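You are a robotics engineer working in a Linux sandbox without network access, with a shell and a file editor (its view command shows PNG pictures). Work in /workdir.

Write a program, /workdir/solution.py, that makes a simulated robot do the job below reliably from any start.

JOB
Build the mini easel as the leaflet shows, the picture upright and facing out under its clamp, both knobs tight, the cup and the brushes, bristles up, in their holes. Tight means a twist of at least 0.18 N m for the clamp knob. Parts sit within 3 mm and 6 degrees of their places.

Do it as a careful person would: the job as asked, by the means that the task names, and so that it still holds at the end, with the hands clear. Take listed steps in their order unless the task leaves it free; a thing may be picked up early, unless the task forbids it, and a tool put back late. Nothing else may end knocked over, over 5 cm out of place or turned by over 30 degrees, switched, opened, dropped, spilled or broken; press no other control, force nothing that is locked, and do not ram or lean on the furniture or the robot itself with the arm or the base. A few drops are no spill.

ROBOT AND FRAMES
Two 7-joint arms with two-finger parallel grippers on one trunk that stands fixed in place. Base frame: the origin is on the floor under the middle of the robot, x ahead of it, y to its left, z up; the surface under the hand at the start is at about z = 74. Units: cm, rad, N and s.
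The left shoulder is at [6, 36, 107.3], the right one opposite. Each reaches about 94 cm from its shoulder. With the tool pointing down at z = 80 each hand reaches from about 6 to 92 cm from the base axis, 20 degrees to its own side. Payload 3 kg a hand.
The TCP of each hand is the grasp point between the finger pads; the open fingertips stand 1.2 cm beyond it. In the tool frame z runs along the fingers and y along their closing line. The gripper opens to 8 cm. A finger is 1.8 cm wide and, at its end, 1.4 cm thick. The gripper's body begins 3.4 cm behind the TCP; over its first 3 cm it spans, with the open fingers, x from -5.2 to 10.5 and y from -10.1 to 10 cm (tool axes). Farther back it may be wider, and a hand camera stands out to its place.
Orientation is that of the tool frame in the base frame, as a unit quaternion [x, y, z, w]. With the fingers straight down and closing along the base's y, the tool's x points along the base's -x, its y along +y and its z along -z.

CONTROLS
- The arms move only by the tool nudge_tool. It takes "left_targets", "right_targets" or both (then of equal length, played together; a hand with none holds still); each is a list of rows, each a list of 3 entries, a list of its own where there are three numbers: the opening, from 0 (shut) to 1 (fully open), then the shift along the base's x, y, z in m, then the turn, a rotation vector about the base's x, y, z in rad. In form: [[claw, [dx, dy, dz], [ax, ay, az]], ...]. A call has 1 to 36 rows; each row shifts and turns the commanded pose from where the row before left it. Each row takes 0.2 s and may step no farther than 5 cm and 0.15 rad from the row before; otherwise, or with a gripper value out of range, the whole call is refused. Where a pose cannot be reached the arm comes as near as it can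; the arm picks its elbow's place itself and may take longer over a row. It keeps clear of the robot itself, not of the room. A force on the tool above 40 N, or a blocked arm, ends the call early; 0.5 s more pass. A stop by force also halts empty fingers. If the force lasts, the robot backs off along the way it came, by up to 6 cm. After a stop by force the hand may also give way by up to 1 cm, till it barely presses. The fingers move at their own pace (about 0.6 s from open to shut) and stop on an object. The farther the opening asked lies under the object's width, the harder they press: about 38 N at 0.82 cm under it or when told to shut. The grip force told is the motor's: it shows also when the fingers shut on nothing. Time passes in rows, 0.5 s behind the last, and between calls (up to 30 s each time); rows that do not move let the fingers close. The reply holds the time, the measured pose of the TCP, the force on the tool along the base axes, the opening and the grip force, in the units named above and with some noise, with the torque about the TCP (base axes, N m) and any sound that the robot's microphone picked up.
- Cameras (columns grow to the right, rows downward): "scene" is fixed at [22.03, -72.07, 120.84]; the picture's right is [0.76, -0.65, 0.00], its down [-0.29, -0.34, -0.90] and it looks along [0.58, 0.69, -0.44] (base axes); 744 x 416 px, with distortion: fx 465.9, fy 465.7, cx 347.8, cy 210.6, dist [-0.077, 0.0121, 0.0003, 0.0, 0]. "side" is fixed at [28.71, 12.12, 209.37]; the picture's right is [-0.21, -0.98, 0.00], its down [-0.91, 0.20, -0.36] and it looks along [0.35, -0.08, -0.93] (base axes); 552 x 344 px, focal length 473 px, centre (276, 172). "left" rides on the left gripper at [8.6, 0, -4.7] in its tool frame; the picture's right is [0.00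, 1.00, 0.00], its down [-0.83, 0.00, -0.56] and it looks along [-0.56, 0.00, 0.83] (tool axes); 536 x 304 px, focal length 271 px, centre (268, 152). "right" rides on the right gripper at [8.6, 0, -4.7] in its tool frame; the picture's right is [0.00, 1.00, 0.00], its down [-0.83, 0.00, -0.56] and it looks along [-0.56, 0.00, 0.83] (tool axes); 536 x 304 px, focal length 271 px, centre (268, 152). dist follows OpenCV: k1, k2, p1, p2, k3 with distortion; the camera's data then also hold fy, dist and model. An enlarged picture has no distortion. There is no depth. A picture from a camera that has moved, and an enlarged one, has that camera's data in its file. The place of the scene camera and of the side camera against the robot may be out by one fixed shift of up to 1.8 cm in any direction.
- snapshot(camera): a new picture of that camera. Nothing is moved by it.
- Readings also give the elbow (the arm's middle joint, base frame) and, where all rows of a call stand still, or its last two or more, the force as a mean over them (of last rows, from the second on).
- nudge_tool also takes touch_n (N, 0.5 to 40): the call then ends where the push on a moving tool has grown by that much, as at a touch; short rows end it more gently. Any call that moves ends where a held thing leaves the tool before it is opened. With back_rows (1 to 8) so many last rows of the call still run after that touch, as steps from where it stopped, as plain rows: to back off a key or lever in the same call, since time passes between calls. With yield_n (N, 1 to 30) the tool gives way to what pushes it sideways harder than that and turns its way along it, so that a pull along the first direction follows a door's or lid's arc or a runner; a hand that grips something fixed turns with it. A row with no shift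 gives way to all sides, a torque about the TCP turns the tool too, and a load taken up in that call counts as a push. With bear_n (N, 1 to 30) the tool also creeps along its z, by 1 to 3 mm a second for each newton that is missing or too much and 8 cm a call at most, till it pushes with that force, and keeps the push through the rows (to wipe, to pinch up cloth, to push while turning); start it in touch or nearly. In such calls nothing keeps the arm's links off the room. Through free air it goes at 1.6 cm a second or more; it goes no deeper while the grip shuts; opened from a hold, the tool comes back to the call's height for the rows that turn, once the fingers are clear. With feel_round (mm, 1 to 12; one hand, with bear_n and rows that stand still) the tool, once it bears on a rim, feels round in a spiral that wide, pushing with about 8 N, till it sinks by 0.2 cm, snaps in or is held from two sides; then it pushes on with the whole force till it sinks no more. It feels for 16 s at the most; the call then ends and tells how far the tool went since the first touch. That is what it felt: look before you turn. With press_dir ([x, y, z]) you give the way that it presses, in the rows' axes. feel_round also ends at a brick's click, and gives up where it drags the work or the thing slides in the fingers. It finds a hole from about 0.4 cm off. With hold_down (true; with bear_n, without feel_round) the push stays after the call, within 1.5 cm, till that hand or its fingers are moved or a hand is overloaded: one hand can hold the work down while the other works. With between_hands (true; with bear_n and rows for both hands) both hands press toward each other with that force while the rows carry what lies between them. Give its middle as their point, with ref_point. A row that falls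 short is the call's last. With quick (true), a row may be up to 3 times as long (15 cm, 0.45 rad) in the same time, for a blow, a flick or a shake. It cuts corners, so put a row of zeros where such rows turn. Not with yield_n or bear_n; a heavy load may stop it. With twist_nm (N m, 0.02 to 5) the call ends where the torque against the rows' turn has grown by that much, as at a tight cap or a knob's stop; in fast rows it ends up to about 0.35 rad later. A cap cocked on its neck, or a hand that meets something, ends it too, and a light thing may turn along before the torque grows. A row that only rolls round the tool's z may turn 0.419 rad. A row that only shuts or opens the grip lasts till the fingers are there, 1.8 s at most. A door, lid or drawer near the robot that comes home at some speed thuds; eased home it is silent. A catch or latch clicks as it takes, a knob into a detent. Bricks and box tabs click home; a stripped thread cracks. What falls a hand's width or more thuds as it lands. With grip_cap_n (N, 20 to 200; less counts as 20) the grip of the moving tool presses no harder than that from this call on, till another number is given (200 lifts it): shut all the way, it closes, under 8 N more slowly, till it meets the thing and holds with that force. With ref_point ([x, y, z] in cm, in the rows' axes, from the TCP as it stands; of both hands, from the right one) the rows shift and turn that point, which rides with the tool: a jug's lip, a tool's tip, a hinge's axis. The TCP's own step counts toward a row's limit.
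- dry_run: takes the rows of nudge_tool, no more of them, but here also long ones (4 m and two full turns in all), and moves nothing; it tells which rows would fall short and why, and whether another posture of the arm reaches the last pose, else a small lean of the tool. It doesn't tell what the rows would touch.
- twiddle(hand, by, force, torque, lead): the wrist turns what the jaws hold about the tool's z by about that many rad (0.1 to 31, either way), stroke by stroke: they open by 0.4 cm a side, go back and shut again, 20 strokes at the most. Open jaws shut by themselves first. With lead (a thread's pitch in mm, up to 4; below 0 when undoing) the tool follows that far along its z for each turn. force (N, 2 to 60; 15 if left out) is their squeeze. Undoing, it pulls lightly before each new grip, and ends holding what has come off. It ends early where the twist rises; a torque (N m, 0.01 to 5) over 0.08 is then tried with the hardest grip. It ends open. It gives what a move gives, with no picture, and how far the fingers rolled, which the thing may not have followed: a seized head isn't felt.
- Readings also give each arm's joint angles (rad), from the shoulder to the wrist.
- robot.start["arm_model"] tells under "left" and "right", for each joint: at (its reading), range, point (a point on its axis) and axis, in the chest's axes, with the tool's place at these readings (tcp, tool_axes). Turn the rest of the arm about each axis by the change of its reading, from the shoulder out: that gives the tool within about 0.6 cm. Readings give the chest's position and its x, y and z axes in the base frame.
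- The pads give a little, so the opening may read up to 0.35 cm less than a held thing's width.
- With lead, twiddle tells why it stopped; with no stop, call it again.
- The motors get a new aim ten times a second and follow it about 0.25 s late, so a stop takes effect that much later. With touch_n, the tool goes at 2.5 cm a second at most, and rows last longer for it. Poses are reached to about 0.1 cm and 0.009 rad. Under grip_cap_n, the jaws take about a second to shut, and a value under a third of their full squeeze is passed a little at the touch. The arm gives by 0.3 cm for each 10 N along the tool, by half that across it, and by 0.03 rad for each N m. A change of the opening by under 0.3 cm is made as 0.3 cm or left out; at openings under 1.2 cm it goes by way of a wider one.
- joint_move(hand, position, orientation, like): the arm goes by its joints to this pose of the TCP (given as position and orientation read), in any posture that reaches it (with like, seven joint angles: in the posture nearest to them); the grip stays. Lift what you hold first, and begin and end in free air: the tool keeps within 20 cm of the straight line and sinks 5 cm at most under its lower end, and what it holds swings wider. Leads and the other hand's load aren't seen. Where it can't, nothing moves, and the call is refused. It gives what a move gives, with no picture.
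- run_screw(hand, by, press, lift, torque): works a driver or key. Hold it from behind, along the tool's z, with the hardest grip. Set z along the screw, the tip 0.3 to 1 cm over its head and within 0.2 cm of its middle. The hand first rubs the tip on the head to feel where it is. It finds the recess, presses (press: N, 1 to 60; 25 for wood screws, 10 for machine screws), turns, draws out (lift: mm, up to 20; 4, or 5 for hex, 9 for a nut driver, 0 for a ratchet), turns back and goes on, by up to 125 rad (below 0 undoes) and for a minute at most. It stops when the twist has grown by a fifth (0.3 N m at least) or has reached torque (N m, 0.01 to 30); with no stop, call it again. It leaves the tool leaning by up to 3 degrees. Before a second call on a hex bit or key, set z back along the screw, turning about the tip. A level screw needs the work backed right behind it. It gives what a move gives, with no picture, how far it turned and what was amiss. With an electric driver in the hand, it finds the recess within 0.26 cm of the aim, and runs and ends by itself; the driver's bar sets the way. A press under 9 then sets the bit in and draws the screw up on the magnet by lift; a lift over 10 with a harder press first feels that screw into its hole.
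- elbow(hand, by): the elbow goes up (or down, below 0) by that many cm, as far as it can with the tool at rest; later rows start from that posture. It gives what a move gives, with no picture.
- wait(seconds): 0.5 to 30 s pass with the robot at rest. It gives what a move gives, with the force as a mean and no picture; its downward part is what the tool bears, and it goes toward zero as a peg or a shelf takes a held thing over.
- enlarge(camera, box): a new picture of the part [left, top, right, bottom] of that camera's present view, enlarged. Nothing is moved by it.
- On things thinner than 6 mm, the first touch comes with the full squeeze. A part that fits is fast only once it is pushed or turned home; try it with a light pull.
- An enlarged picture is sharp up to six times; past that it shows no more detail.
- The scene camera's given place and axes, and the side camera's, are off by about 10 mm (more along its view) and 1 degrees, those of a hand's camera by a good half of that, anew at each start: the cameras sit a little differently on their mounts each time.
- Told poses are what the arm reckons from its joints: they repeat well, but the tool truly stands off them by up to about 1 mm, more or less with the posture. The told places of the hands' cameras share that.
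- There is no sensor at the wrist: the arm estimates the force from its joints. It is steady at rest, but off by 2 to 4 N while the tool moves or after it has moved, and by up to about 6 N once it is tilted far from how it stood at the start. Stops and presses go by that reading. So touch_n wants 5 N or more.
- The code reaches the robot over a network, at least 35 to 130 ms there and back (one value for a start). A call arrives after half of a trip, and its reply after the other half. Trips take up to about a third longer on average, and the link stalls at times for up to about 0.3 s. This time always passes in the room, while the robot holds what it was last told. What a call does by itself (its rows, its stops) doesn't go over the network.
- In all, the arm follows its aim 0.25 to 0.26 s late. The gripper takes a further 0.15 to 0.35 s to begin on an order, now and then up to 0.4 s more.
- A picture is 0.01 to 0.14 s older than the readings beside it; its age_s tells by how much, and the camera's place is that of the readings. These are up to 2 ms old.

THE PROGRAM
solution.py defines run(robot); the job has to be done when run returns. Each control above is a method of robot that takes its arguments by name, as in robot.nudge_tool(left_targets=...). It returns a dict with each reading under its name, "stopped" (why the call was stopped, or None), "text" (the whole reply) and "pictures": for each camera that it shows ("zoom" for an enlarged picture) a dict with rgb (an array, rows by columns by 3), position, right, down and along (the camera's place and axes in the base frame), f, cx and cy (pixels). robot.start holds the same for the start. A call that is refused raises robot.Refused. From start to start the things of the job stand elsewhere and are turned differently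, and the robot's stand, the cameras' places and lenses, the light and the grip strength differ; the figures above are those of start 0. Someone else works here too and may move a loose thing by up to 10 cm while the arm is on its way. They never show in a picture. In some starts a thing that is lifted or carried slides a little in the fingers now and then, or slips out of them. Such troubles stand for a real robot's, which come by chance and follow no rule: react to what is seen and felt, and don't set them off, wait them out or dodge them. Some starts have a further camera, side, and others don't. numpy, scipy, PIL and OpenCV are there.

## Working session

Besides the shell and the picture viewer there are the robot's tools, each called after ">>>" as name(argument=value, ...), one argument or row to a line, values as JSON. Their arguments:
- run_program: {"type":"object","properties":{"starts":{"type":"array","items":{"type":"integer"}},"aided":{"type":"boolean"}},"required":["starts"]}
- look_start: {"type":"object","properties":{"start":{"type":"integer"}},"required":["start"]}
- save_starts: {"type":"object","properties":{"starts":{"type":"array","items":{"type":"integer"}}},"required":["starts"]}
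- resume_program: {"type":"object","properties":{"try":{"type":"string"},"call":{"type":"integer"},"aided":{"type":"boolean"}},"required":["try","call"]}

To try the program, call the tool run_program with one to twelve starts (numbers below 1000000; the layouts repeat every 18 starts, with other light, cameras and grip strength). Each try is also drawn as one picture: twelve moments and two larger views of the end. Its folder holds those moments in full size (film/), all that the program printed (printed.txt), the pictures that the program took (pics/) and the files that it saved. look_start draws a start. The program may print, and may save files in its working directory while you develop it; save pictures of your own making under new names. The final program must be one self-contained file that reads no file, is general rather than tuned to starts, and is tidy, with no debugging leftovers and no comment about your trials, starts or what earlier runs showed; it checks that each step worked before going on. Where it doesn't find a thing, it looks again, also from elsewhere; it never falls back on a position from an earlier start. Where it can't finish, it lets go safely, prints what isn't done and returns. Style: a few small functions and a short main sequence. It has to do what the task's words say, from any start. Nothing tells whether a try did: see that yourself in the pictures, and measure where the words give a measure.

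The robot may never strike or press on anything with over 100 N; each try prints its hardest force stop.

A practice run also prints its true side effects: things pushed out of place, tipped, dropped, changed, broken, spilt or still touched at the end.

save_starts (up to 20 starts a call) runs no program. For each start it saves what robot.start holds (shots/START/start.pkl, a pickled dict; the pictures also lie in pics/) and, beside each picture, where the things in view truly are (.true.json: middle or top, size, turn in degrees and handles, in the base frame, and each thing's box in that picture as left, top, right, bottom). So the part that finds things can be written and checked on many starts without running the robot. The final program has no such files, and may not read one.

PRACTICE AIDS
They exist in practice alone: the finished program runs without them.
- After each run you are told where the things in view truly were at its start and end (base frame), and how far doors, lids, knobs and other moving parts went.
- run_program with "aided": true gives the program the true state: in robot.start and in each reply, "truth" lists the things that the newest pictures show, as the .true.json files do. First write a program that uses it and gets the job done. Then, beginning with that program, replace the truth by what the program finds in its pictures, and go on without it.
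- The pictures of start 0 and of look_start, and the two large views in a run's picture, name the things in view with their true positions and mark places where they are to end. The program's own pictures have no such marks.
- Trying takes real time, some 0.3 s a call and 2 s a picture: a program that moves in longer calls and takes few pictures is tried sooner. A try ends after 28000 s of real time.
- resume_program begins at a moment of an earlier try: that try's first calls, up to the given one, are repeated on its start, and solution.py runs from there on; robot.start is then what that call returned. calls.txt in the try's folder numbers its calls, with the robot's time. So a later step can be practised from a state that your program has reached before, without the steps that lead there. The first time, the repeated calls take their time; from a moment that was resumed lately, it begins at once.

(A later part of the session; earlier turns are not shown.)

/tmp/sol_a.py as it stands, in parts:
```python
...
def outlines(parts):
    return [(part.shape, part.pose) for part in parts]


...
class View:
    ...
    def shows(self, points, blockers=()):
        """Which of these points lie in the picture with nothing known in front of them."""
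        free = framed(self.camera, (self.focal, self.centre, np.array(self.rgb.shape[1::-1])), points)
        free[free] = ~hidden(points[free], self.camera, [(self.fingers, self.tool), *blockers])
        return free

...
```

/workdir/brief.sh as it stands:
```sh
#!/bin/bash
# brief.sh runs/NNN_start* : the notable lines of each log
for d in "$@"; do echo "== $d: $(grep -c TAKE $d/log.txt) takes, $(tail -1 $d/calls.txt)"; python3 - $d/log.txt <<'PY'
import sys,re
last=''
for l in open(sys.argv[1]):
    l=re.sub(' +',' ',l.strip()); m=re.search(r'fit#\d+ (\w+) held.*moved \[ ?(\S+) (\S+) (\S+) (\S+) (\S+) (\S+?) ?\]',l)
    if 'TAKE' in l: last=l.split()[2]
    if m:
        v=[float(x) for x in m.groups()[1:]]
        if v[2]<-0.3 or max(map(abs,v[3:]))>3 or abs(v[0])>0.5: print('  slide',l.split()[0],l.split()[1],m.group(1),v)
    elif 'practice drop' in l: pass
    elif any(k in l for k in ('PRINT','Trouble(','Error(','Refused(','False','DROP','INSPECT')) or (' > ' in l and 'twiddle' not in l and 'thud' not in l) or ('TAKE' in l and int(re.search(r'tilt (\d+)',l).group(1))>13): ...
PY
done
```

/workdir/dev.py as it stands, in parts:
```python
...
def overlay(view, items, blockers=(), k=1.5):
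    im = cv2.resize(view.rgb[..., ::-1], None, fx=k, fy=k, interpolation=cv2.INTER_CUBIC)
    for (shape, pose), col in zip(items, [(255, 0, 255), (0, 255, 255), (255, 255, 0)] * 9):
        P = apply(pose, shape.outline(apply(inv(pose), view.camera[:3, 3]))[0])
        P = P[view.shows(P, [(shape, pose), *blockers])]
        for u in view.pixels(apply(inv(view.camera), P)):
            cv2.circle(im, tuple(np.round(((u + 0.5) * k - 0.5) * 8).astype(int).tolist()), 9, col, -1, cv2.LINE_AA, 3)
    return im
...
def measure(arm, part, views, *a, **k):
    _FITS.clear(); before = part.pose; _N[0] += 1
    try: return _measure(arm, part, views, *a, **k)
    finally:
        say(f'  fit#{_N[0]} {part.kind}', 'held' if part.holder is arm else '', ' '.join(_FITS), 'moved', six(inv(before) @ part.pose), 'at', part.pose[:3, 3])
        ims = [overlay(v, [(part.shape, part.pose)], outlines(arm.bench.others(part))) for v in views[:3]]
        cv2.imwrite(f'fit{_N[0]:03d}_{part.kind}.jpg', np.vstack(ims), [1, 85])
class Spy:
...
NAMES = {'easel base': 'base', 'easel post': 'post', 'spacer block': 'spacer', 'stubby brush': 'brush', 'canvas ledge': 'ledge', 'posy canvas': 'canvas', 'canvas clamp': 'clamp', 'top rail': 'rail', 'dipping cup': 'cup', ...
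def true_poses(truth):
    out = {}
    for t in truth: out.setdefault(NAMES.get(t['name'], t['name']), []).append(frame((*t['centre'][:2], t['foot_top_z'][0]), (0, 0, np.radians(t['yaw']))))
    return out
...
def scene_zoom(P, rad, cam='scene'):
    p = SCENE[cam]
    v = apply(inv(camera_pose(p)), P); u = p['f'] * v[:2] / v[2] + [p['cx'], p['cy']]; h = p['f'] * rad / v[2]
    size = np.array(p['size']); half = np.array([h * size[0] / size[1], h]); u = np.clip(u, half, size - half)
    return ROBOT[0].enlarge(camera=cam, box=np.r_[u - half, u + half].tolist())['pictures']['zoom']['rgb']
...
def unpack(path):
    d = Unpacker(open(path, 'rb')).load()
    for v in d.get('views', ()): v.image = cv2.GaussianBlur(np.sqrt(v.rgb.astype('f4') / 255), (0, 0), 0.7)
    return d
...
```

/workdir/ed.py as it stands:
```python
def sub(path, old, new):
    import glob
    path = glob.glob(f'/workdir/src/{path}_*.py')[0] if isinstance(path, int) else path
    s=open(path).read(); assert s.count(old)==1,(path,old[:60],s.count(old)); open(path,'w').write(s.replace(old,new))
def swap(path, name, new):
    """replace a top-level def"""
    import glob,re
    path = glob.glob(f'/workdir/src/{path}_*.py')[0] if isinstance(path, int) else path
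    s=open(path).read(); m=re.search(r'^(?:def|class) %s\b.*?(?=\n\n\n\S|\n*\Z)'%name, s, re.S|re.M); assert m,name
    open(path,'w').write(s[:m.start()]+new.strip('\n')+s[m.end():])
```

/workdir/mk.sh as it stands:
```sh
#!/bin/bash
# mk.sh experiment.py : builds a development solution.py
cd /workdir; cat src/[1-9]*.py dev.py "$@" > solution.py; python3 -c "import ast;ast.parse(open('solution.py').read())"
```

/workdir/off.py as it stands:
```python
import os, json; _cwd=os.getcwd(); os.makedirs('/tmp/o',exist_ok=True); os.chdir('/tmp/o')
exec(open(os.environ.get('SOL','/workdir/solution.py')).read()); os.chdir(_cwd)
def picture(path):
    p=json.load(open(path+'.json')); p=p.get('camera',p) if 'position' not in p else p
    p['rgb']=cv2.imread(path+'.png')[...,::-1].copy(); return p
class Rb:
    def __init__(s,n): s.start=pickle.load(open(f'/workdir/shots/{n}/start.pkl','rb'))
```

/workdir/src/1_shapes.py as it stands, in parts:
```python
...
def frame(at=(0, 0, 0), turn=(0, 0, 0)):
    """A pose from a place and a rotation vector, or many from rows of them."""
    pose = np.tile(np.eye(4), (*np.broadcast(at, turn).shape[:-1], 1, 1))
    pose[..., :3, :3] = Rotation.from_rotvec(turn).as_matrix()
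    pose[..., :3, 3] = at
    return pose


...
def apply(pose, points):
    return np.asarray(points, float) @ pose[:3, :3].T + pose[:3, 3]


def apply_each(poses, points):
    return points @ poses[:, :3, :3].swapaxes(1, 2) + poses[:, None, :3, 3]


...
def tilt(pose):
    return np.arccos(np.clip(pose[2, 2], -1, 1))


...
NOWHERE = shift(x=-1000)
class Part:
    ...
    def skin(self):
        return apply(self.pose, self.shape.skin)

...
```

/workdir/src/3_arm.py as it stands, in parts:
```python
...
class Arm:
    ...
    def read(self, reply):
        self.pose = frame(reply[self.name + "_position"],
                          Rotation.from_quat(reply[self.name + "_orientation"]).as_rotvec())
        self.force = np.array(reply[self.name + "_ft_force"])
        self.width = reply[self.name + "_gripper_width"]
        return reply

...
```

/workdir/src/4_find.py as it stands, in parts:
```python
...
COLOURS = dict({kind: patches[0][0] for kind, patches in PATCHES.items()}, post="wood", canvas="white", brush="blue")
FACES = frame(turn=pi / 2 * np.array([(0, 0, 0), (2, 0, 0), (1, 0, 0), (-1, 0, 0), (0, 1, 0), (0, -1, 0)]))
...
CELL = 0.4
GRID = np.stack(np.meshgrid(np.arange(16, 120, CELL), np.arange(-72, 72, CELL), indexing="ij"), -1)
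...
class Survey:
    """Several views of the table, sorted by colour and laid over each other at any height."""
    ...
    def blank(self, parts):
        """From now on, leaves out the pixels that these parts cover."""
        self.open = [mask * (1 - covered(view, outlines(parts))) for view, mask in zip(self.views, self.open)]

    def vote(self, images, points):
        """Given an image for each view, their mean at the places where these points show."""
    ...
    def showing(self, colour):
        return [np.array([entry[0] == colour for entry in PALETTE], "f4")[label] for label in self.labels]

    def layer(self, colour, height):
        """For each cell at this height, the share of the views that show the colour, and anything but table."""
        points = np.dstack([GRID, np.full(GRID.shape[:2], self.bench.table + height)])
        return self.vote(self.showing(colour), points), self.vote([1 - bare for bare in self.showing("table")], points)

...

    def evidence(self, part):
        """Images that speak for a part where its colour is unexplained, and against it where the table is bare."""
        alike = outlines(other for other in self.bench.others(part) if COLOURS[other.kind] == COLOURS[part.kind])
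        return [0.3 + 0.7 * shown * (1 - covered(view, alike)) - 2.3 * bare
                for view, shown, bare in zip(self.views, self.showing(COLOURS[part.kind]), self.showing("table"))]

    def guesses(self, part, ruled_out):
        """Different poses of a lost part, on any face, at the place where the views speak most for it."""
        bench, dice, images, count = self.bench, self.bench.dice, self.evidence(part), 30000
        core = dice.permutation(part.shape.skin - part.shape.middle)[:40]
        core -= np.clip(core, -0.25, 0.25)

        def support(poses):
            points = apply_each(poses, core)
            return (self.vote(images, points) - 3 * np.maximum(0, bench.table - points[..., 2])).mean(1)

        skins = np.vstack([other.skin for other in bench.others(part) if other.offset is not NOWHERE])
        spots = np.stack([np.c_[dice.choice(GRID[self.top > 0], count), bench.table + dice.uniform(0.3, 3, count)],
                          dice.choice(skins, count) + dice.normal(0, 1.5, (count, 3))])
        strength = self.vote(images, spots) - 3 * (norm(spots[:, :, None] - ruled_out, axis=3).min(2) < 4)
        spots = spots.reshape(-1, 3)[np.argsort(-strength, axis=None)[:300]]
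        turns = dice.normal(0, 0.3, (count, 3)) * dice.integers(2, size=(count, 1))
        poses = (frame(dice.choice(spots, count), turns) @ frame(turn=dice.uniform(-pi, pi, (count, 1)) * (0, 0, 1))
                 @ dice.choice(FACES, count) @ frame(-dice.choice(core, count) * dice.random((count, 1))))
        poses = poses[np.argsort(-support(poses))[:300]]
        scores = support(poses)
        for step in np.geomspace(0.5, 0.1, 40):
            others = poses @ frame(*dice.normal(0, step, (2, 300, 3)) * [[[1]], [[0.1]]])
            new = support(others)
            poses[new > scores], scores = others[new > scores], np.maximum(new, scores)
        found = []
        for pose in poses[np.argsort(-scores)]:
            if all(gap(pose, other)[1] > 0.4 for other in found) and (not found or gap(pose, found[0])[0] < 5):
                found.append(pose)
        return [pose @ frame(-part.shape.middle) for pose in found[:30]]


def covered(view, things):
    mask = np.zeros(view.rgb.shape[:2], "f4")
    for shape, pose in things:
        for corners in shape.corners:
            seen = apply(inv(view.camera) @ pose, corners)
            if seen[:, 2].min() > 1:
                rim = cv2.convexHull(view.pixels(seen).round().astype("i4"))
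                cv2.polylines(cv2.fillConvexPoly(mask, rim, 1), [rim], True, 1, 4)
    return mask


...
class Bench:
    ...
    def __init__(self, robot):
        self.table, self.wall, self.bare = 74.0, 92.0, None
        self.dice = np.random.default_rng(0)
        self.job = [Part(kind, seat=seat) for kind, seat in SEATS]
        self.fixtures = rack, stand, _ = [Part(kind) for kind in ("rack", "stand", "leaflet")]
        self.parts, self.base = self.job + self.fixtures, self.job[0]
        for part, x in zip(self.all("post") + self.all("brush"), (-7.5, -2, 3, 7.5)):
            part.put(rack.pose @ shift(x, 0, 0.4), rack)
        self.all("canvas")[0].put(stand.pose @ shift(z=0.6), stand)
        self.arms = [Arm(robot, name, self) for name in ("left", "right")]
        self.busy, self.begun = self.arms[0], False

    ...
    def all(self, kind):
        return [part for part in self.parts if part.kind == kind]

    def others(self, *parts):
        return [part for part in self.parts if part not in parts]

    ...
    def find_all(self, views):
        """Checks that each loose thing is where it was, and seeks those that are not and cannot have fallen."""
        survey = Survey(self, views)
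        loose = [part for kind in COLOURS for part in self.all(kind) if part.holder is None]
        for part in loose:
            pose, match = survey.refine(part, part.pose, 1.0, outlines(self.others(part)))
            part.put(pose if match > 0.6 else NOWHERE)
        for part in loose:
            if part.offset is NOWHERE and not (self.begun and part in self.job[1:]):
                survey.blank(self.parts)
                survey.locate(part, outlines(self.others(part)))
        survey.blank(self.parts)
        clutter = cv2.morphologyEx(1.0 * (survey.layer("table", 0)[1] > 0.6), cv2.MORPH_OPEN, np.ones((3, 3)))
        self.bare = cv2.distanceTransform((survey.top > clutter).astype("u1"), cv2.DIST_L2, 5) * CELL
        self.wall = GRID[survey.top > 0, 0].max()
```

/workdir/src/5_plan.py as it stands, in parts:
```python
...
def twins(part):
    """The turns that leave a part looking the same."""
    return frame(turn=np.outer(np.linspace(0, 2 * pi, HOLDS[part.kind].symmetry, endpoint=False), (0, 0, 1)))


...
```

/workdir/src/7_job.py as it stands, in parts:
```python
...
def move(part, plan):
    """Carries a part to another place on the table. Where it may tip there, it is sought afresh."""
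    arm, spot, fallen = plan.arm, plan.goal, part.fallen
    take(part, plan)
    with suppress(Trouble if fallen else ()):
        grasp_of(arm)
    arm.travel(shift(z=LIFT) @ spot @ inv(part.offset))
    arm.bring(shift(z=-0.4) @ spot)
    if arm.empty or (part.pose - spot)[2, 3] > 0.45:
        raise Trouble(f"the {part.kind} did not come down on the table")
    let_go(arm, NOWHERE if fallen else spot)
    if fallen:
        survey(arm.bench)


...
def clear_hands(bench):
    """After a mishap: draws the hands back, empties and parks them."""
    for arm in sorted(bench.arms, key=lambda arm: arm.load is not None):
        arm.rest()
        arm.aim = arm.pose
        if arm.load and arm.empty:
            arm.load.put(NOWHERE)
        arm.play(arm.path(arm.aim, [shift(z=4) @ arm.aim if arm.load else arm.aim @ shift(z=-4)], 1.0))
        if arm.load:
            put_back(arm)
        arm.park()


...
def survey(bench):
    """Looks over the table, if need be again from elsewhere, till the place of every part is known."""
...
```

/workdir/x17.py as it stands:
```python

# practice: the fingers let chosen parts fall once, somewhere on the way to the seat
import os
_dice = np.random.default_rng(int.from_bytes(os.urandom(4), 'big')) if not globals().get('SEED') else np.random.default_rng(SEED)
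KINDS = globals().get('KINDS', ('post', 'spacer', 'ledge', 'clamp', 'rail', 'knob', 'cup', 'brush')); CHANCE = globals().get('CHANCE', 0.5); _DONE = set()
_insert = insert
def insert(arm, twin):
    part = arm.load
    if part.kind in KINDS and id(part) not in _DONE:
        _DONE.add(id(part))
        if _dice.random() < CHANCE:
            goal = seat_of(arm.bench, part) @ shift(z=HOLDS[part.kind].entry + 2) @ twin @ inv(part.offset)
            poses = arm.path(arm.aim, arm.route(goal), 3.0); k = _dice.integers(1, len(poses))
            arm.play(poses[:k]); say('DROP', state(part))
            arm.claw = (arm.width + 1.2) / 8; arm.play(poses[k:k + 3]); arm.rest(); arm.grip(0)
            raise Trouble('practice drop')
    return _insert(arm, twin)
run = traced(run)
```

```bash
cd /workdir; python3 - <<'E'
from ed import *
sub(4,'''        survey.blank(self.parts)
        clutter = cv2.morphologyEx(1.0 * (survey.layer("table", 0)[1] > 0.6), cv2.MORPH_OPEN, np.ones((3, 3)))
        self.bare = cv2.distanceTransform((survey.top > clutter).astype("u1"), cv2.DIST_L2, 5) * CELL
        self.wall = GRID[survey.top > 0, 0].max()''','''        if not self.begun:
            survey.blank(self.parts)
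            clutter = cv2.morphologyEx(1.0 * (survey.layer("table", 0)[1] > 0.6), cv2.MORPH_OPEN, np.ones((3, 3)))
            self.bare = cv2.distanceTransform((survey.top > clutter).astype("u1"), cv2.DIST_L2, 5) * CELL
            self.wall = GRID[survey.top > 0, 0].max()''')
sub(4,'''dice.choice(GRID[self.top > 0], count)''','''dice.choice(GRID[(bench.bare > 0) & (GRID[..., 0] < 92)], count)''')
sub(4,'''if COLOURS[other.kind] == COLOURS[part.kind])''','''
                         if COLOURS[other.kind] == COLOURS[part.kind] or other.kind == "leaflet")''')
sub(4,"bench.others(part) \n","bench.others(part)\n")
sub(4,'.min(2) < 4)','.min(2) < 3 + core.max())')
sub('dev.py',"u = np.clip(u, half, size - half)","half = np.minimum(half, size / 2 - 1); u = np.clip(u, half + 0.01, size - half - 0.01)")
E
cat > t12.py <<'E'
# offline hunt: t12.py runs/NNN_startK/hCALL.pkl ...
exec(open('off.py').read())
import glob
for path in sys.argv[1:]:
    d=unpack(path); b,part,views=d['bench'],d['part'],d['views']
    b.bare=unpack(os.path.dirname(path)+'/s0.pkl')['bench'].bare if os.path.exists(os.path.dirname(path)+'/s0.pkl') else b.bare
    t0=time.time(); s=Survey(b,views); out=[NOWHERE[:3,3]]
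    for _ in range(2):
        g=s.guesses(part,out); m=apply(g[0],part.shape.middle); out.append(m)
        print(path,part.kind,len(g),m,'tilts',[round(np.degrees(tilt(x))) for x in g[:8]],'%.0fs'%(time.time()-t0))
    print('   true',[(t['centre'],t['tilt']) for t in d['truth'] if NAMES.get(t['name'])==part.kind])
    g=s.guesses(part,out[:1]); ev=s.evidence(part)
    ims=[np.hstack([overlay(v,[(part.shape,g[0])],(),1),cv2.cvtColor(np.clip(e*127+127,0,255).astype('u1'),cv2.COLOR_GRAY2BGR)]) for v,e in zip(views,ev)]
    cv2.imwrite('view/h.png',cv2.resize(np.vstack([np.hstack(ims[i:i+2]) for i in range(0,len(ims)//2*2,2)]),None,fx=.7,fy=.7,interpolation=cv2.INTER_AREA))
E
./mk.sh x0.py; python3 t12.py $(for s in 8 14 15 3; do ls -tr runs/041_start$s/h*.pkl | sort -V | head -1; done)
```

```text
runs/041_start8/h283.pkl post 21 [72.68 22.25 87.73] tilts [178, 178, 180, 179, 179, 178, 179, 1] 3s
runs/041_start8/h283.pkl post 1 [72.91 22.87 84.  ] tilts [156] 4s
   true [([72.8, 22.4, 88.3], 0), ([76.2, 18.9, 85.7], 0)]
runs/041_start14/h186.pkl ledge 17 [63.99 37.84 75.51] tilts [172, 7, 87, 85, 101, 106, 80, 12] 3s
runs/041_start14/h186.pkl ledge 10 [72.54  2.43 75.96] tilts [164, 177, 1, 93, 9, 68, 39, 89] 5s
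   true [([64.0, 37.9, 74.9], 0)]
runs/041_start15/h281.pkl post 21 [90.15 58.26 84.46] tilts [160, 32, 21, 20, 173, 169, 176, 11] 3s
runs/041_start15/h281.pkl post 30 [64.09 -7.55 76.74] tilts [92, 118, 67, 100, 94, 90, 90, 84] 4s
   true [([66.9, -7.6, 78.2], 111), ([62.1, 33.9, 85.7], 0)]
runs/041_start3/h279.pkl post 16 [49.97 28.14 76.18] tilts [96, 98, 94, 91, 101, 81, 84, 86] 3s
runs/041_start3/h279.pkl post 5 [58.85 24.5  75.84] tilts [84, 92, 85, 104, 89] 4s
   true [([49.9, 28.2, 75.9], 84), ([66.3, 21.9, 85.7], 0)]
```

View /workdir/view/h.png

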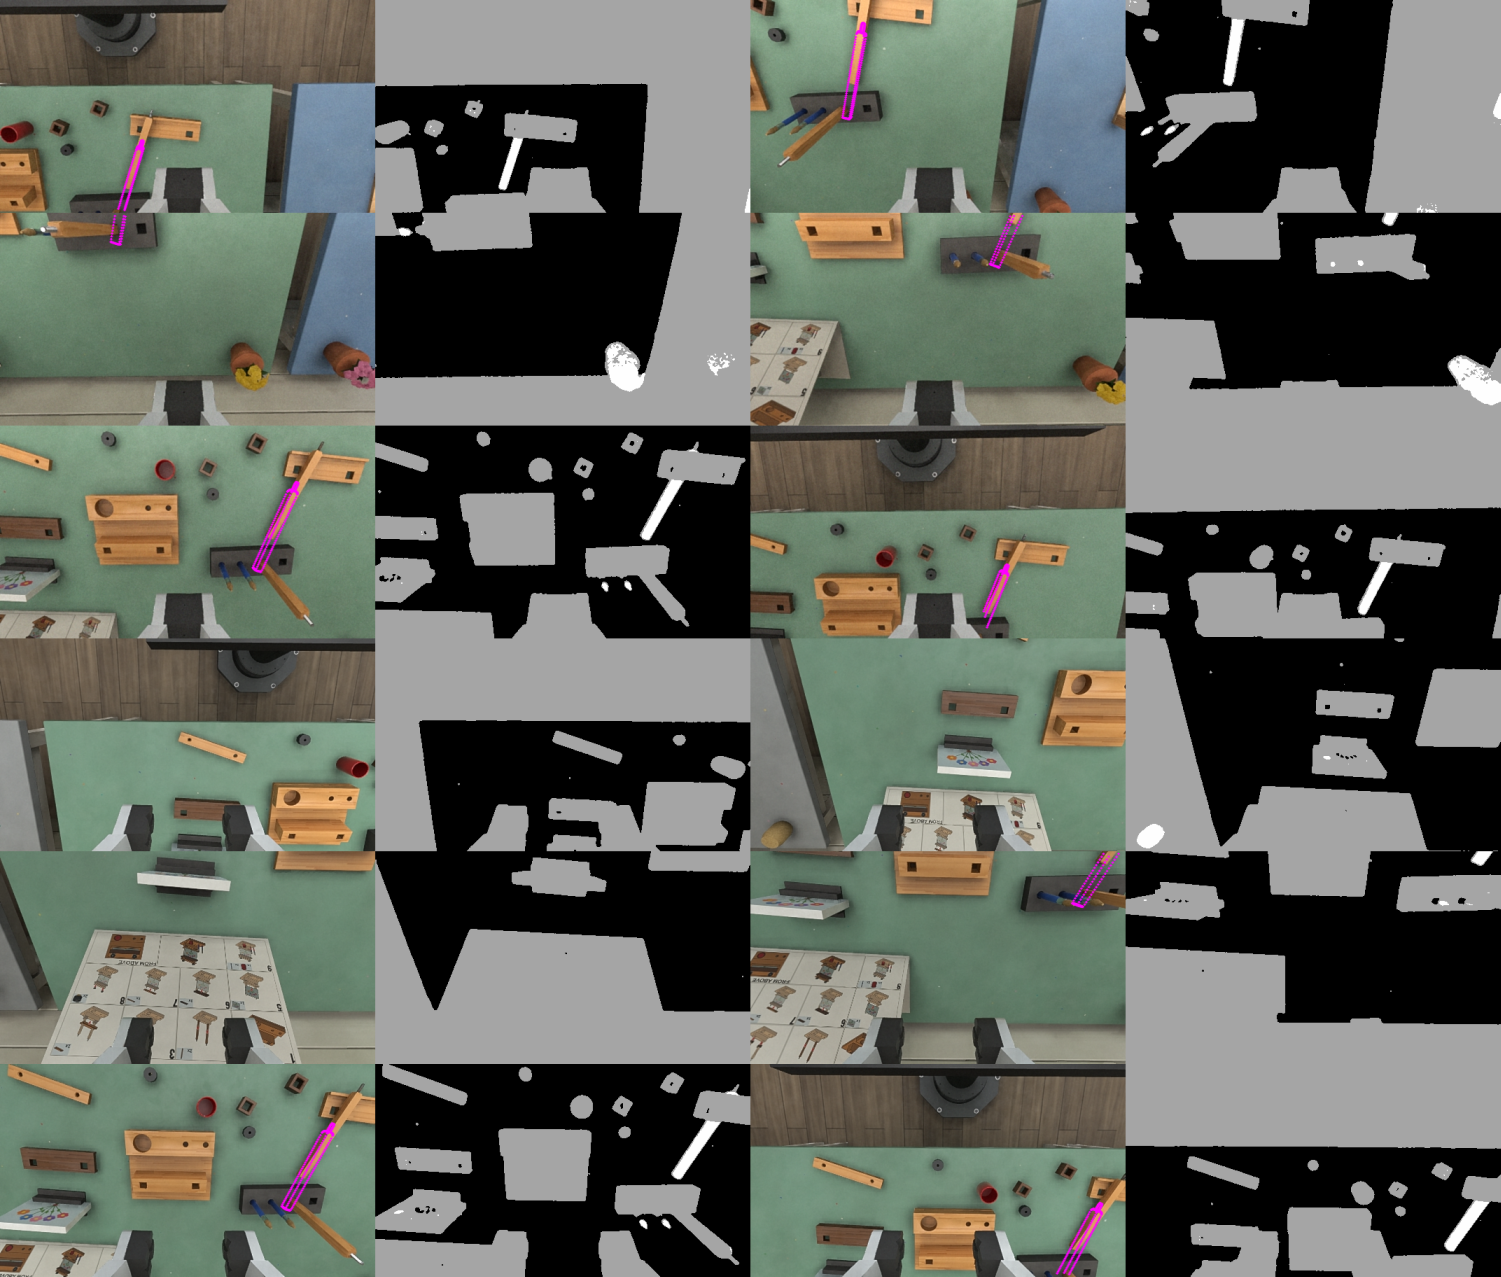

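```bash
cd /workdir && python3 - <<'E'
s=open('src/4_find.py').read()
a=s.index('    def evidence'); b=s.index('def covered')
s=s[:a]+'''    def evidence(self, part):
        """Images that speak for a part where its colour shows, the more if unexplained, and against it on bare table."""
        alike = outlines(other for other in self.bench.others(part)
                         if COLOURS[other.kind] == COLOURS[part.kind] or other.kind == "leaflet")
        return [0.1 + shown * (0.9 - 0.5 * covered(view, alike)) - 2 * bare
                for view, shown, bare in zip(self.views, self.showing(COLOURS[part.kind]), self.showing("table"))]

    def guesses(self, part, ruled_out):
        """Different poses of a lost part, on any face, at the place where the views speak most for it."""
        bench, dice, images, count = self.bench, self.bench.dice, self.evidence(part), 30000
        core = dice.permutation(part.shape.skin - part.shape.middle)[:48]
        core -= np.clip(core, -0.2, 0.2)

        def support(points):
            far = np.maximum(0, norm(points[..., :2] - bench.mishap, axis=2) - 25) / 100
            return self.vote(images, points) - far - 3 * np.maximum(0, bench.table - points[..., 2])

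        skins = np.vstack([other.skin for other in bench.others(part) if other.offset is not NOWHERE])
        spots = np.stack([np.c_[dice.choice(GRID[bench.bare > 0], count), bench.table + dice.uniform(0.3, 3, count)],
                          dice.choice(skins, count) + dice.normal(0, 1.5, (count, 3))])
        strength = support(spots) - 3 * (norm(spots[:, :, None] - ruled_out, axis=3).min(2) < 3 + core.max())
        spots = spots.reshape(-1, 3)[np.argsort(-strength, axis=None)[:300]]
        poses = (frame(dice.choice(spots, count), dice.normal(0, 0.3, (count, 3)) * dice.integers(2, size=(count, 1)))
                 @ frame(turn=dice.uniform(-pi, pi, (count, 1)) * (0, 0, 1)) @ dice.choice(FACES, count)
                 @ frame(-dice.choice(core, count) * dice.random((count, 1))))
        scores = support(apply_each(poses, core)).mean(1)
        poses, scores = poses[np.argsort(-scores)[:300]], np.sort(scores)[:-301:-1]
        for step in np.geomspace(1.2, 0.2, 80):
            at, turn = dice.normal(0, step, (2, 300, 3)) * (dice.random((2, 300, 3)) < 0.35)
            others = poses @ frame(at, 0.1 * turn)
            new = support(apply_each(others, core)).mean(1)
            poses[new > scores], scores = others[new > scores], np.maximum(new, scores)
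        return distinct(part, poses[np.argsort(-scores)] @ frame(-part.shape.middle))


def distinct(part, poses):
    """Those of the poses near the first that look different from all before them."""
    found, points = [], part.shape.skin[::5]
    for pose in poses:
        alike = apply_each(pose @ twins(part), points)
        near = norm(apply(pose, part.shape.middle) - apply(poses[0], part.shape.middle)) < 5
        if near and all(norm(alike - apply(other, points), axis=2).max(1).min() > 0.9 for other in found):
            found.append(pose)
    return found[:30]


'''+s[b:]
open('src/4_find.py','w').write(s)
from ed import *
sub(4,'self.busy, self.begun = self.arms[0], False','self.busy, self.begun, self.mishap = self.arms[0], False, None')
sub(7,'''    """After a mishap: draws the hands back, empties and parks them."""
''','''    """After a mishap: draws the hands back, empties and parks them."""
    bench.mishap = bench.busy.pose[:2, 3]
''')
sub(7,'''    if fallen:
        survey(arm.bench)''','''    if fallen:
        arm.bench.mishap = spot[:2, 3]
        survey(arm.bench)''')
sub('t12.py',"    t0=time.time(); s","    b.mishap=getattr(b,'mishap',part.home[0][:2,3])\n    t0=time.time(); s")
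E
./mk.sh x0.py; python3 t12.py $(for s in 8 14 3 15; do ls -tr runs/041_start$s/h*.pkl | sort -V | head -1; done); for s in 8 14 15; do ./brief.sh runs/041_start$s | head -6 | cut -c1-220; done
```

```text
runs/041_start8/h283.pkl post 21 [72.72 22.53 87.15] tilts [178, 179, 179, 179, 2, 180, 0, 3] 3s
runs/041_start8/h283.pkl post 2 [90.86 51.3  85.69] tilts [148, 33] 5s
   true [([72.8, 22.4, 88.3], 0), ([76.2, 18.9, 85.7], 0)]
runs/041_start14/h186.pkl ledge 30 [72.76 10.63 76.04] tilts [163, 172, 176, 165, 164, 165, 173, 101] 4s
runs/041_start14/h186.pkl ledge 23 [63.99 37.98 75.4 ] tilts [6, 14, 100, 12, 170, 128, 84, 160] 6s
   true [([64.0, 37.9, 74.9], 0)]
runs/041_start3/h279.pkl post 30 [50.12 27.95 76.38] tilts [96, 91, 95, 95, 101, 98, 92, 91] 3s
runs/041_start3/h279.pkl post 11 [94.72 48.54 84.85] tilts [30, 170, 173, 177, 156, 169, 179, 176] 5s
   true [([49.9, 28.2, 75.9], 84), ([66.3, 21.9, 85.7], 0)]
runs/041_start15/h281.pkl post 13 [88.24 57.28 84.67] tilts [155, 25, 159, 20, 154, 166, 18, 174] 3s
runs/041_start15/h281.pkl post 30 [62.92 -7.63 76.94] tilts [89, 92, 94, 90, 87, 89, 83, 96] 5s
   true [([66.9, -7.6, 78.2], 111), ([62.1, 33.9, 85.7], 0)]
== runs/041_start8: 3 takes, 1088 1582.8 s wait
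  [219] DROP post at [73.66 23.33 91.75] tilt 0
  [286] INSPECT 16 guesses 0 views [98.63 56.6 78.64] -> post at [-1000. 0. 11.36] tilt 0 [([72.8, 22.4, 88.3], 0), ([76.2, 18.9, 85.7], 0)] fits ['0.00/-0', '0.00/-0', '0.00/-0', '0.00/-0', '0.00/-0']
  [288] INSPECT 30 guesses 0 views [102.3 60.54 76.06] -> post at [-1000. 0. 11.36] tilt 0 [([72.8, 22.4, 88.3], 0), ([76.2, 18.9, 85.7], 0)] fits ['0.00/-0', '0.00/-0', '0.00/-0', '0.00/-0', '0.00/-0']
  [290] INSPECT 6 guesses 0 views [92.44 52.8 86.16] -> post at [-1000. 0. 11.36] tilt 0 [([72.8, 22.4, 88.3], 0), ([76.2, 18.9, 85.7], 0)] fits ['0.00/-0', '0.00/-0', '0.00/-0', '0.00/-0', '0.00/-0']
  [342] INSPECT 5 guesses 0 views [91.79 52.11 82.79] -> post at [-1000. 0. 11.36] tilt 0 [([72.8, 22.4, 88.3], 0), ([76.2, 18.9, 85.7], 0)] fits ['0.00/-0', '0.00/-0', '0.00/-0', '0.00/-0', '0.00/-0']
== runs/041_start14: 6 takes, 607 1014.5 s wait
  [120] PRINT Trying again: the ledge is not where it was expected.
  [213] INSPECT 19 guesses 6 views [64.18 37.86 75.13] -> ledge at [64.04 37.92 74.94] tilt 0 [([64.0, 37.9, 74.9], 0)] fits ['0.94/952', '0.77/612', '0.76/654', '0.60/428', '0.52/345']
  [237] INSPECT 30 guesses 6 views [49.78 -1.03 76.75] -> cup at [49.9 -0.96 76.4 ] tilt 0 [([49.8, -1.0, 76.4], 0)] fits ['0.91/672', '0.91/669', '0.91/669', '0.90/667', '0.90/666']
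  [382] DROP post at [64.11 27.95 96.3 ] tilt 1
  [470] INSPECT 30 guesses 6 views [ 49.91 -47.94 76.59] -> cup at [ 50. -47.86 76.4 ] tilt 0 [([50.0, -47.9, 76.4], 0)] fits ['0.69/431', '0.69/430', '0.69/427', '0.69/427', '0.69/426']
== runs/041_start15: 3 takes, 1085 1663.9 s wait
  [217] DROP post at [58.95 -4.66 96.56] tilt 10
  [281] INSPECT 19 guesses 0 views [90.84 58.28 83.46] -> post at [-1000. 0. 11.36] tilt 0 [([62.1, 33.9, 85.7], 0), ([66.9, -7.6, 78.2], 111)] fits ['0.00/-0', '0.00/-0', '0.00/-0', '0.00/-0', '0.00/-0']
  [284] INSPECT 16 guesses 0 views [91.13 58.3 82.73] -> post at [-1000. 0. 11.36] tilt 0 [([62.1, 33.9, 85.7], 0), ([66.9, -7.6, 78.2], 111)] fits ['0.00/-0', '0.00/-0', '0.00/-0', '0.00/-0', '0.00/-0']
  [288] INSPECT 12 guesses 1 views [87.39 58.31 83.44] -> post at [-1000. 0. 11.36] tilt 0 [([62.1, 33.9, 85.7], 0), ([66.9, -7.6, 78.2], 111)] fits ['0.44/13', '0.26/-3', '0.23/-8', '0.23/-5', '0.18/-12']
  [342] INSPECT 21 guesses 0 views [95.99 63.43 76.82] -> post at [-1000. 0. 11.36] tilt 0 [([62.1, 33.9, 85.7], 0), ([66.9, -7.6, 78.2], 111)] fits ['0.00/-0', '0.00/-0', '0.00/-0', '0.00/-0', '0.00/-0']Exception ignored on flushing sys.stdout:
BrokenPipeError: [Errno 32] Broken pipe
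Exception ignored on flushing sys.stdout:
BrokenPipeError: [Errno 32] Broken pipe
```

```bash
cd /workdir && grep -n "found" runs/041_start14/log.txt | cut -c1-420 | sed -n '2,3p'; sed -i 's/part.home\[0\]\[:2,3\])/unpack(sorted(glob.glob(os.path.dirname(path)+"\/c*.pkl"),key=lambda f:int(f.split("\/c")[-1][:-4]))[0])["bench"].busy.pose[:2,3])/' t12.py; python3 t12.py runs/041_start14/h186.pkl runs/041_start15/h281.pkl
```

```text
10:[107] found [('base', 77.1, 6.2, -137), ('spacer', 49.6, 17.6, -79), ('spacer', 49.2, 40.3, -146), ('ledge', 64.8, 31.9, 95), ('clamp', 72.3, -24.6, -90), ('rail', 61.9, -30.1, -110), ('knob', 55.1, 13.1, -67), ('knob', 60.4, 2.7, -70), ('cup', 49.8, -1.0, 180), ('rack', 76.2, 32.3, -105), ('stand', 82.0, -18.6, -105), ('leaflet', 92.7, -18.5, -89)] missing []
19:[186] found [('base', 76.9, 6.2, -137), ('spacer', 49.2, 40.3, -146), ('spacer', 49.4, 17.6, -78), ('ledge', -1000.0, 0.0, 0), ('clamp', 72.3, -24.6, -90), ('rail', 61.9, -30.1, -110), ('knob', 55.1, 13.1, -66), ('knob', 60.4, 2.7, -72), ('cup', -1000.0, 0.0, 0), ('rack', 76.5, 32.5, -105), ('stand', 82.0, -18.6, -105), ('leaflet', 92.7, -18.5, -89)] missing ['ledge', 'cup']
runs/041_start14/h186.pkl ledge 1 [102.39  61.81  81.69] tilts [115] 3s
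runs/041_start14/h186.pkl ledge 5 [63.45 36.84 77.4 ] tilts [134, 105, 22, 173, 81] 5s
   true [([64.0, 37.9, 74.9], 0)]
runs/041_start15/h281.pkl post 30 [65.59 -7.26 79.5 ] tilts [118, 112, 92, 87, 96, 93, 90, 90] 4s
runs/041_start15/h281.pkl post 30 [58.58 -4.4  77.5 ] tilts [85, 71, 94, 71, 74, 82, 75, 91] 6s
   true [([66.9, -7.6, 78.2], 111), ([62.1, 33.9, 85.7], 0)]
```

View /workdir/view/h.png

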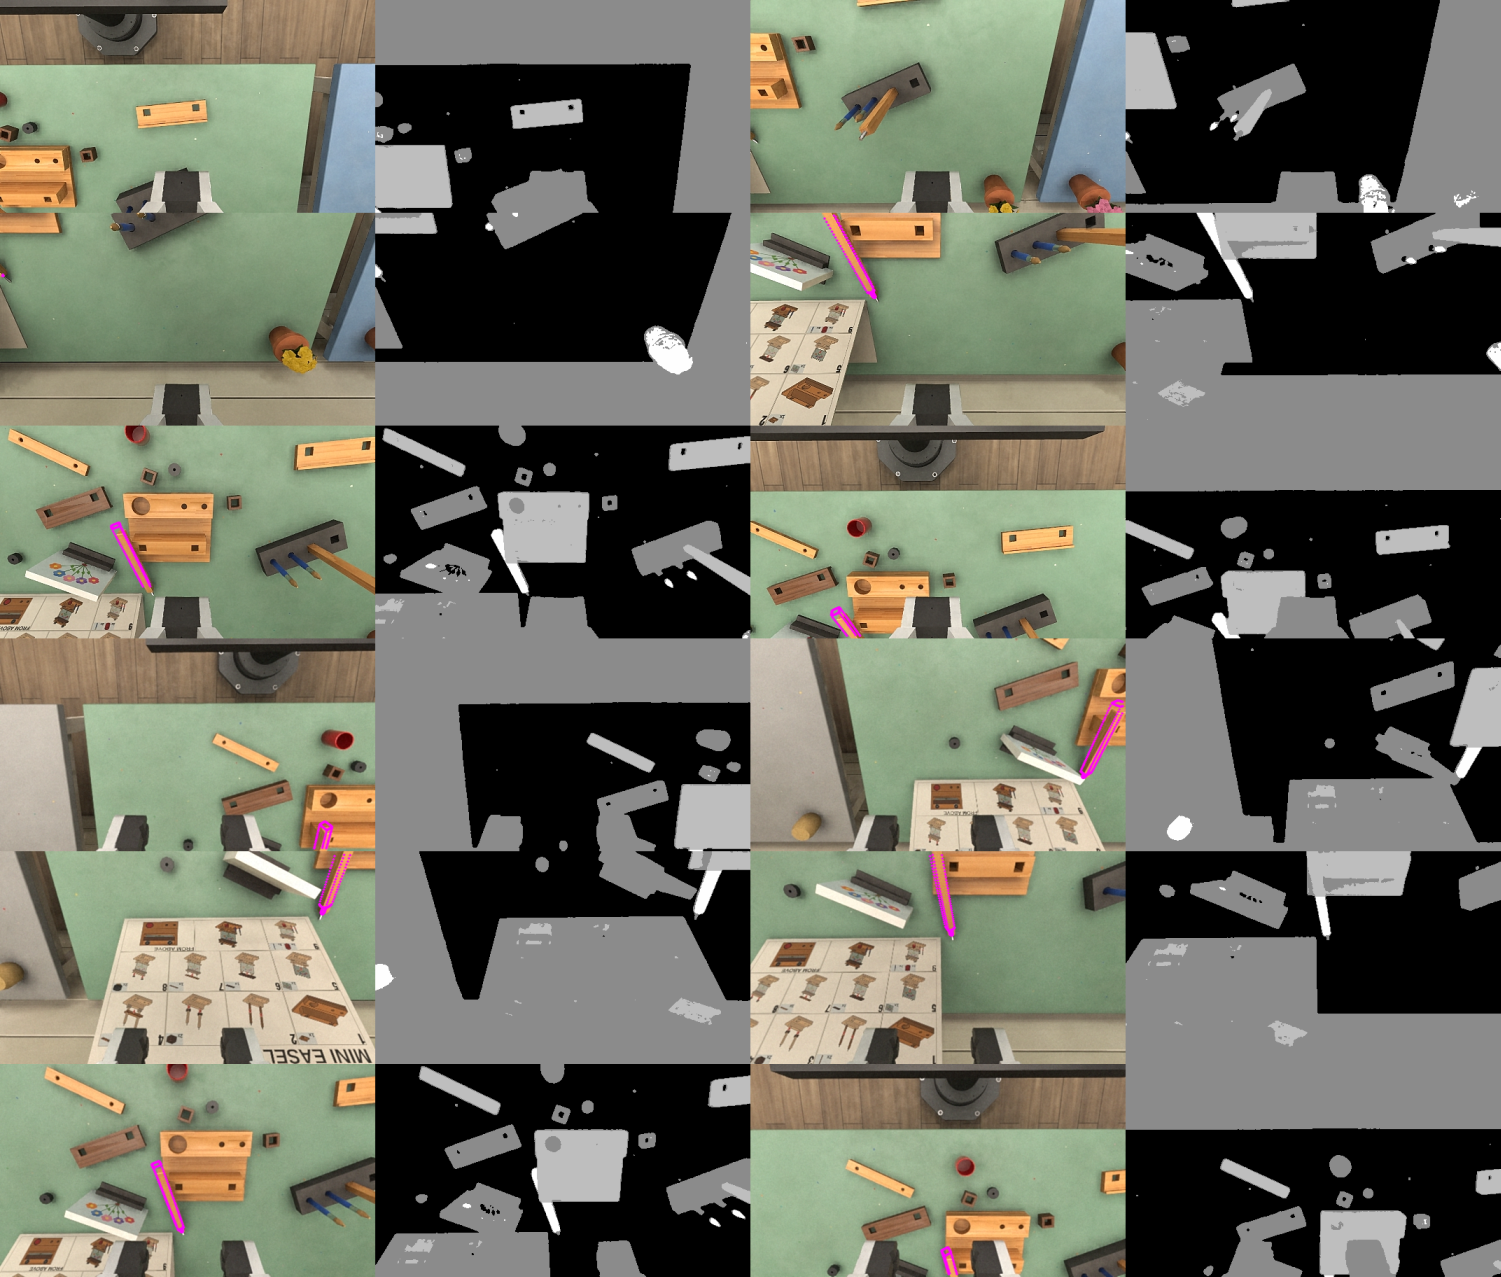

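```bash
cd /workdir && cat > /tmp/d.py <<'E'
exec(open('off.py').read())
d=unpack('runs/041_start14/h186.pkl'); b,part,views=d['bench'],d['part'],d['views']; print(part.kind)
s=Survey(b,views); ev=s.evidence(part)
T=true_poses(d['truth'])['ledge'][0]; core=part.shape.skin-part.shape.middle; core-=np.clip(core,-.2,.2)
print(s.vote(ev,apply(T,core+part.shape.middle)[None]).round(1), len(core))
print(s.vote(ev,apply(T,[part.shape.middle,(0,0,.5),(3,0,1),(0,0,2)])[None]))
ims=[np.hstack([overlay(v,[(part.shape,T)],(),1),cv2.cvtColor(np.clip(e*127+127,0,255).astype('u1'),cv2.COLOR_GRAY2BGR)]) for v,e in zip(views,ev) if v.shows(apply(T,core)).mean()>.3]
cv2.imwrite('view/h.png',np.vstack(ims[:4]))
E
python3 /tmp/d.py
```

```text
ledge
[[ 1.   1.   1.   1.   1.   1.   1.   1.   1.   1.   1.  -0.6  0.3  0.5  0.5  0.3  0.5  0.4  0.7  0.6  0.6  0.4  0.6  0.1  0.8  0.7  0.7  0.5  1.   1.   1.   1.   1.
   1.   1.   1.   1.   1.   1.   1.   1.   1.   0.9  0.1  0.9  0.9  0.9  0.8  0.9  0.9  0.9  0.9  0.9  1.   1.   0.8  1.   1.   1.   1.   1.   1.   1.   1.   1.   1.
   1.   1.   1.   1.   1.   0.9  1.   0.9  0.9  1.   1.   1.   1.   1.   1.   1.   1.   1.   0.9  1.   1.   1.   1.   1.   1.   1.   1.   1.   1.   1.   1.   1.   1.
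   1.   1.   1.   1.   1.   1.   1.   1.   1.   1.   0.9 -0.   1.   1.   1.   1.   1.   1.   1.   1.   1.   1.   1.   1.   0.9  1.   1.   1.   1.   1.   1.   1.   1.
   1.   1.   1.   0.7]] 136
[[0.95 0.96 0.96 0.95]]
```

View /workdir/view/h.png

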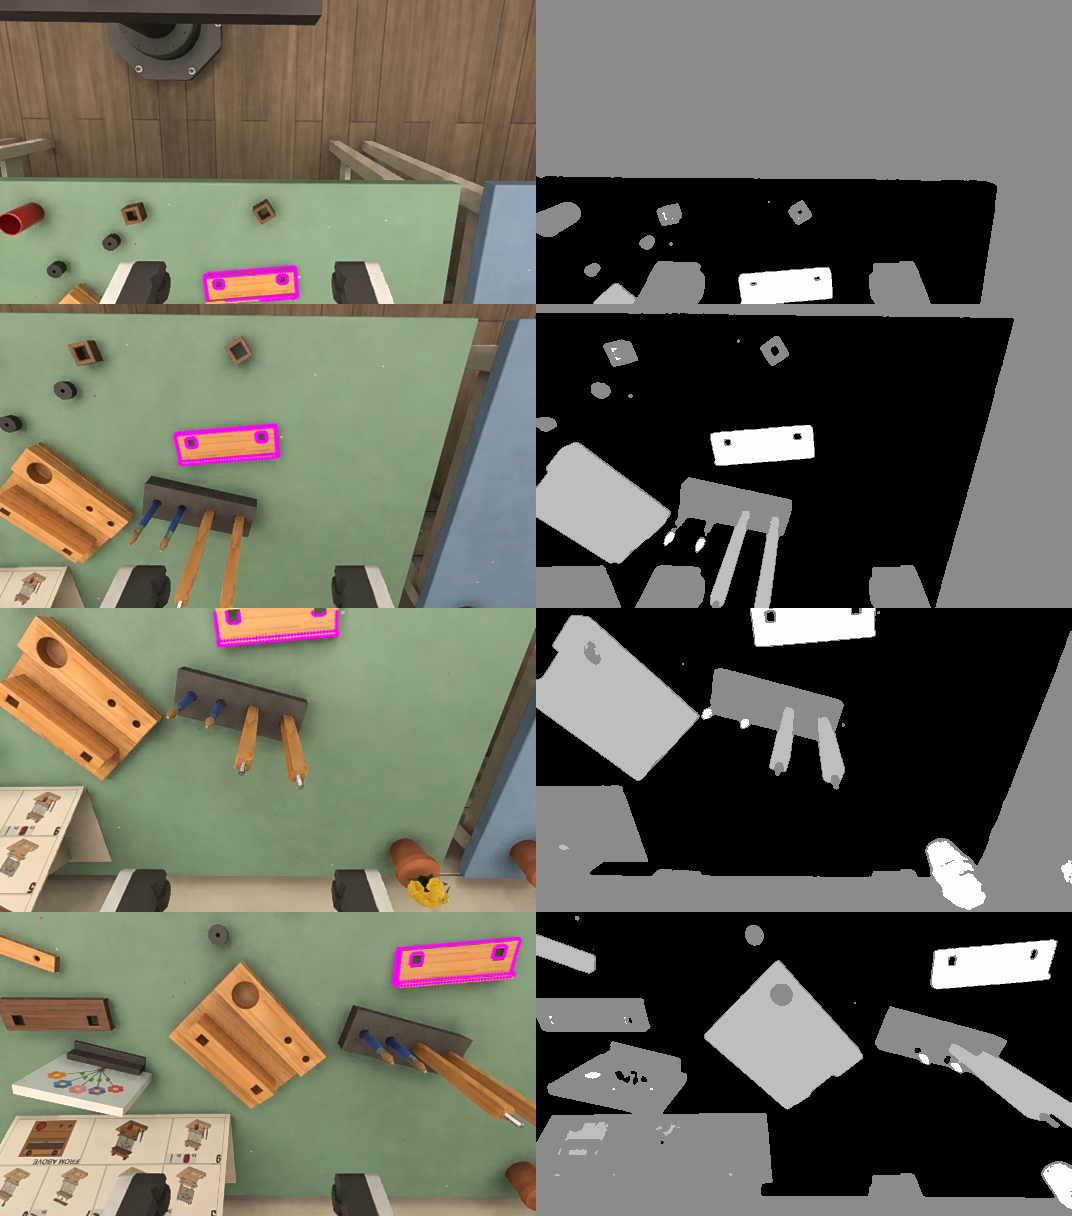

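```bash
cd /workdir && python3 - <<'E'
s=open('src/4_find.py').read()
a=s.index('    def guesses'); b=s.index('def distinct')
s=s[:a]+'''    def support(self, images, points):
        """How much the evidence speaks for these points; little under the table or far from the mishap."""
        far = np.maximum(0, norm(points[..., :2] - self.bench.mishap, axis=2) - 30) / 50
        return self.vote(images, points) - far - 3 * np.maximum(0, self.bench.table - points[..., 2])

    def cloud(self, images, radius, ruled_out):
        """Points, on the table or on known things, that mark the likeliest place for a thing of this size."""
        bench, dice, count = self.bench, self.bench.dice, 30000
        skins = np.vstack([part.skin for part in bench.parts if part.offset is not NOWHERE])
        points = np.stack([np.c_[dice.choice(GRID[bench.bare > 0], count), bench.table + dice.uniform(0.3, 3, count)],
                           dice.choice(skins, count) + dice.normal(0, 1.5, (count, 3))])
        strength = self.support(images, points) - 3 * (norm(points[:, :, None] - ruled_out, axis=3).min(2) < 2 + radius)
        best = np.argsort(-strength, axis=None)[:400]
        points, weight = points.reshape(-1, 3)[best], np.exp(10 * strength.ravel()[best])
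        together = norm(points[:, None] - points, axis=2) < 1 + radius
        weight *= together[np.argmax(together @ weight)]
        return dice.choice(points, (count, 6), p=weight / weight.sum()).mean(1)

    def guesses(self, part, ruled_out):
        """Different poses of a lost part, on any face, at the place where the views speak most for it."""
        dice, images = self.bench.dice, self.evidence(part)
        core = dice.permutation(part.shape.skin - part.shape.middle)[:48]
        core -= np.clip(core, -0.2, 0.2)
        count = len(cloud := self.cloud(images, core.max(), ruled_out))
        poses = (frame(cloud, dice.normal(0, 0.3, (count, 3)) * dice.integers(2, size=(count, 1)))
                 @ frame(turn=dice.uniform(-pi, pi, (count, 1)) * (0, 0, 1)) @ dice.choice(FACES, count)
                 @ frame(dice.choice(core, count) * dice.random((count, 1)) ** 3))
        poses = poses[np.argsort(-self.support(images, apply_each(poses, core)).clip(0).mean(1))[:300]]
        scores = np.full(300, -9.0)
        for step in np.r_[0, np.geomspace(1.2, 0.2, 80)]:
            at, turn = dice.normal(0, step, (2, 300, 3)) * (dice.random((2, 300, 3)) < 0.35)
            others = poses @ frame(at, 0.1 * turn)
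            new = self.support(images, apply_each(others, core)).mean(1)
            poses[new > scores], scores = others[new > scores], np.maximum(new, scores)
        return distinct(part, poses[np.argsort(-scores)] @ frame(-part.shape.middle))


'''+s[b:]
open('src/4_find.py','w').write(s)
E
./mk.sh x0.py; python3 t12.py $(for s in 8 14 3 15; do ls -tr runs/041_start$s/h*.pkl | sort -V | head -1; done); ls runs/041_start14/[ch]*.pkl runs/041_start*/c[23]*.pkl
```

```text
runs/041_start8/h283.pkl post 30 [72.83 22.36 87.5 ] tilts [180, 179, 179, 178, 4, 1, 1, 2] 3s
runs/041_start8/h283.pkl post 30 [57.36 -2.6  75.41] tilts [94, 89, 90, 93, 92, 88, 93, 96] 5s
   true [([72.8, 22.4, 88.3], 0), ([76.2, 18.9, 85.7], 0)]
runs/041_start14/h186.pkl ledge 30 [74.95 32.62 88.42] tilts [85, 94, 90, 88, 83, 105, 100, 80] 3s
runs/041_start14/h186.pkl ledge 30 [73.33  9.75 75.37] tilts [5, 6, 3, 6, 3, 7, 173, 8] 5s
   true [([64.0, 37.9, 74.9], 0)]
runs/041_start3/h279.pkl post 30 [50.15 28.12 76.29] tilts [93, 98, 96, 99, 95, 99, 91, 93] 3s
runs/041_start3/h279.pkl post 30 [58.51 -3.84 80.1 ] tilts [119, 119, 64, 115, 117, 62, 116, 122] 6s
   true [([49.9, 28.2, 75.9], 84), ([66.3, 21.9, 85.7], 0)]
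runs/041_start15/h281.pkl post 30 [65.58 -7.31 79.58] tilts [116, 111, 65, 115, 66, 67, 65, 112] 3s
runs/041_start15/h281.pkl post 30 [59.31 28.3  88.36] tilts [59, 49, 40, 46, 140, 74, 55, 40] 5s
   true [([66.9, -7.6, 78.2], 111), ([62.1, 33.9, 85.7], 0)]
runs/041_start14/c120.pkl
runs/041_start14/c385.pkl
runs/041_start14/c385.pkl
runs/041_start14/c607.pkl
runs/041_start14/h186.pkl
runs/041_start14/h213.pkl
runs/041_start14/h446.pkl
runs/041_start14/h470.pkl
runs/041_start14/h548.pkl
runs/041_start14/h604.pkl
runs/041_start15/c220.pkl
runs/041_start15/c395.pkl
runs/041_start3/c218.pkl
runs/041_start3/c393.pkl
runs/041_start8/c222.pkl
runs/041_start8/c396.pkl
```

```bash
cd /workdir && cat >> dev.py <<'E'
def _fail_fast(b):
    try: return _survey(b)
    except Trouble as t: raise RuntimeError(str(t))
_survey = survey; survey = _fail_fast
E
sed -i "s/b.bare=unpack.*//" t12.py; sed -i 's/^done/done 2>\&1 | head -${N:-70}/' brief.sh; sed -i "s/_dice = .*/_dice = None/; s/^def insert(arm, twin):/def insert(arm, twin):\n    global _dice; _dice = _dice or np.random.default_rng(int(abs(arm.bench.base.pose[0, 3]) * 1e6))/" x17.py; ./mk.sh x17.py
```

```text
(no output)
```

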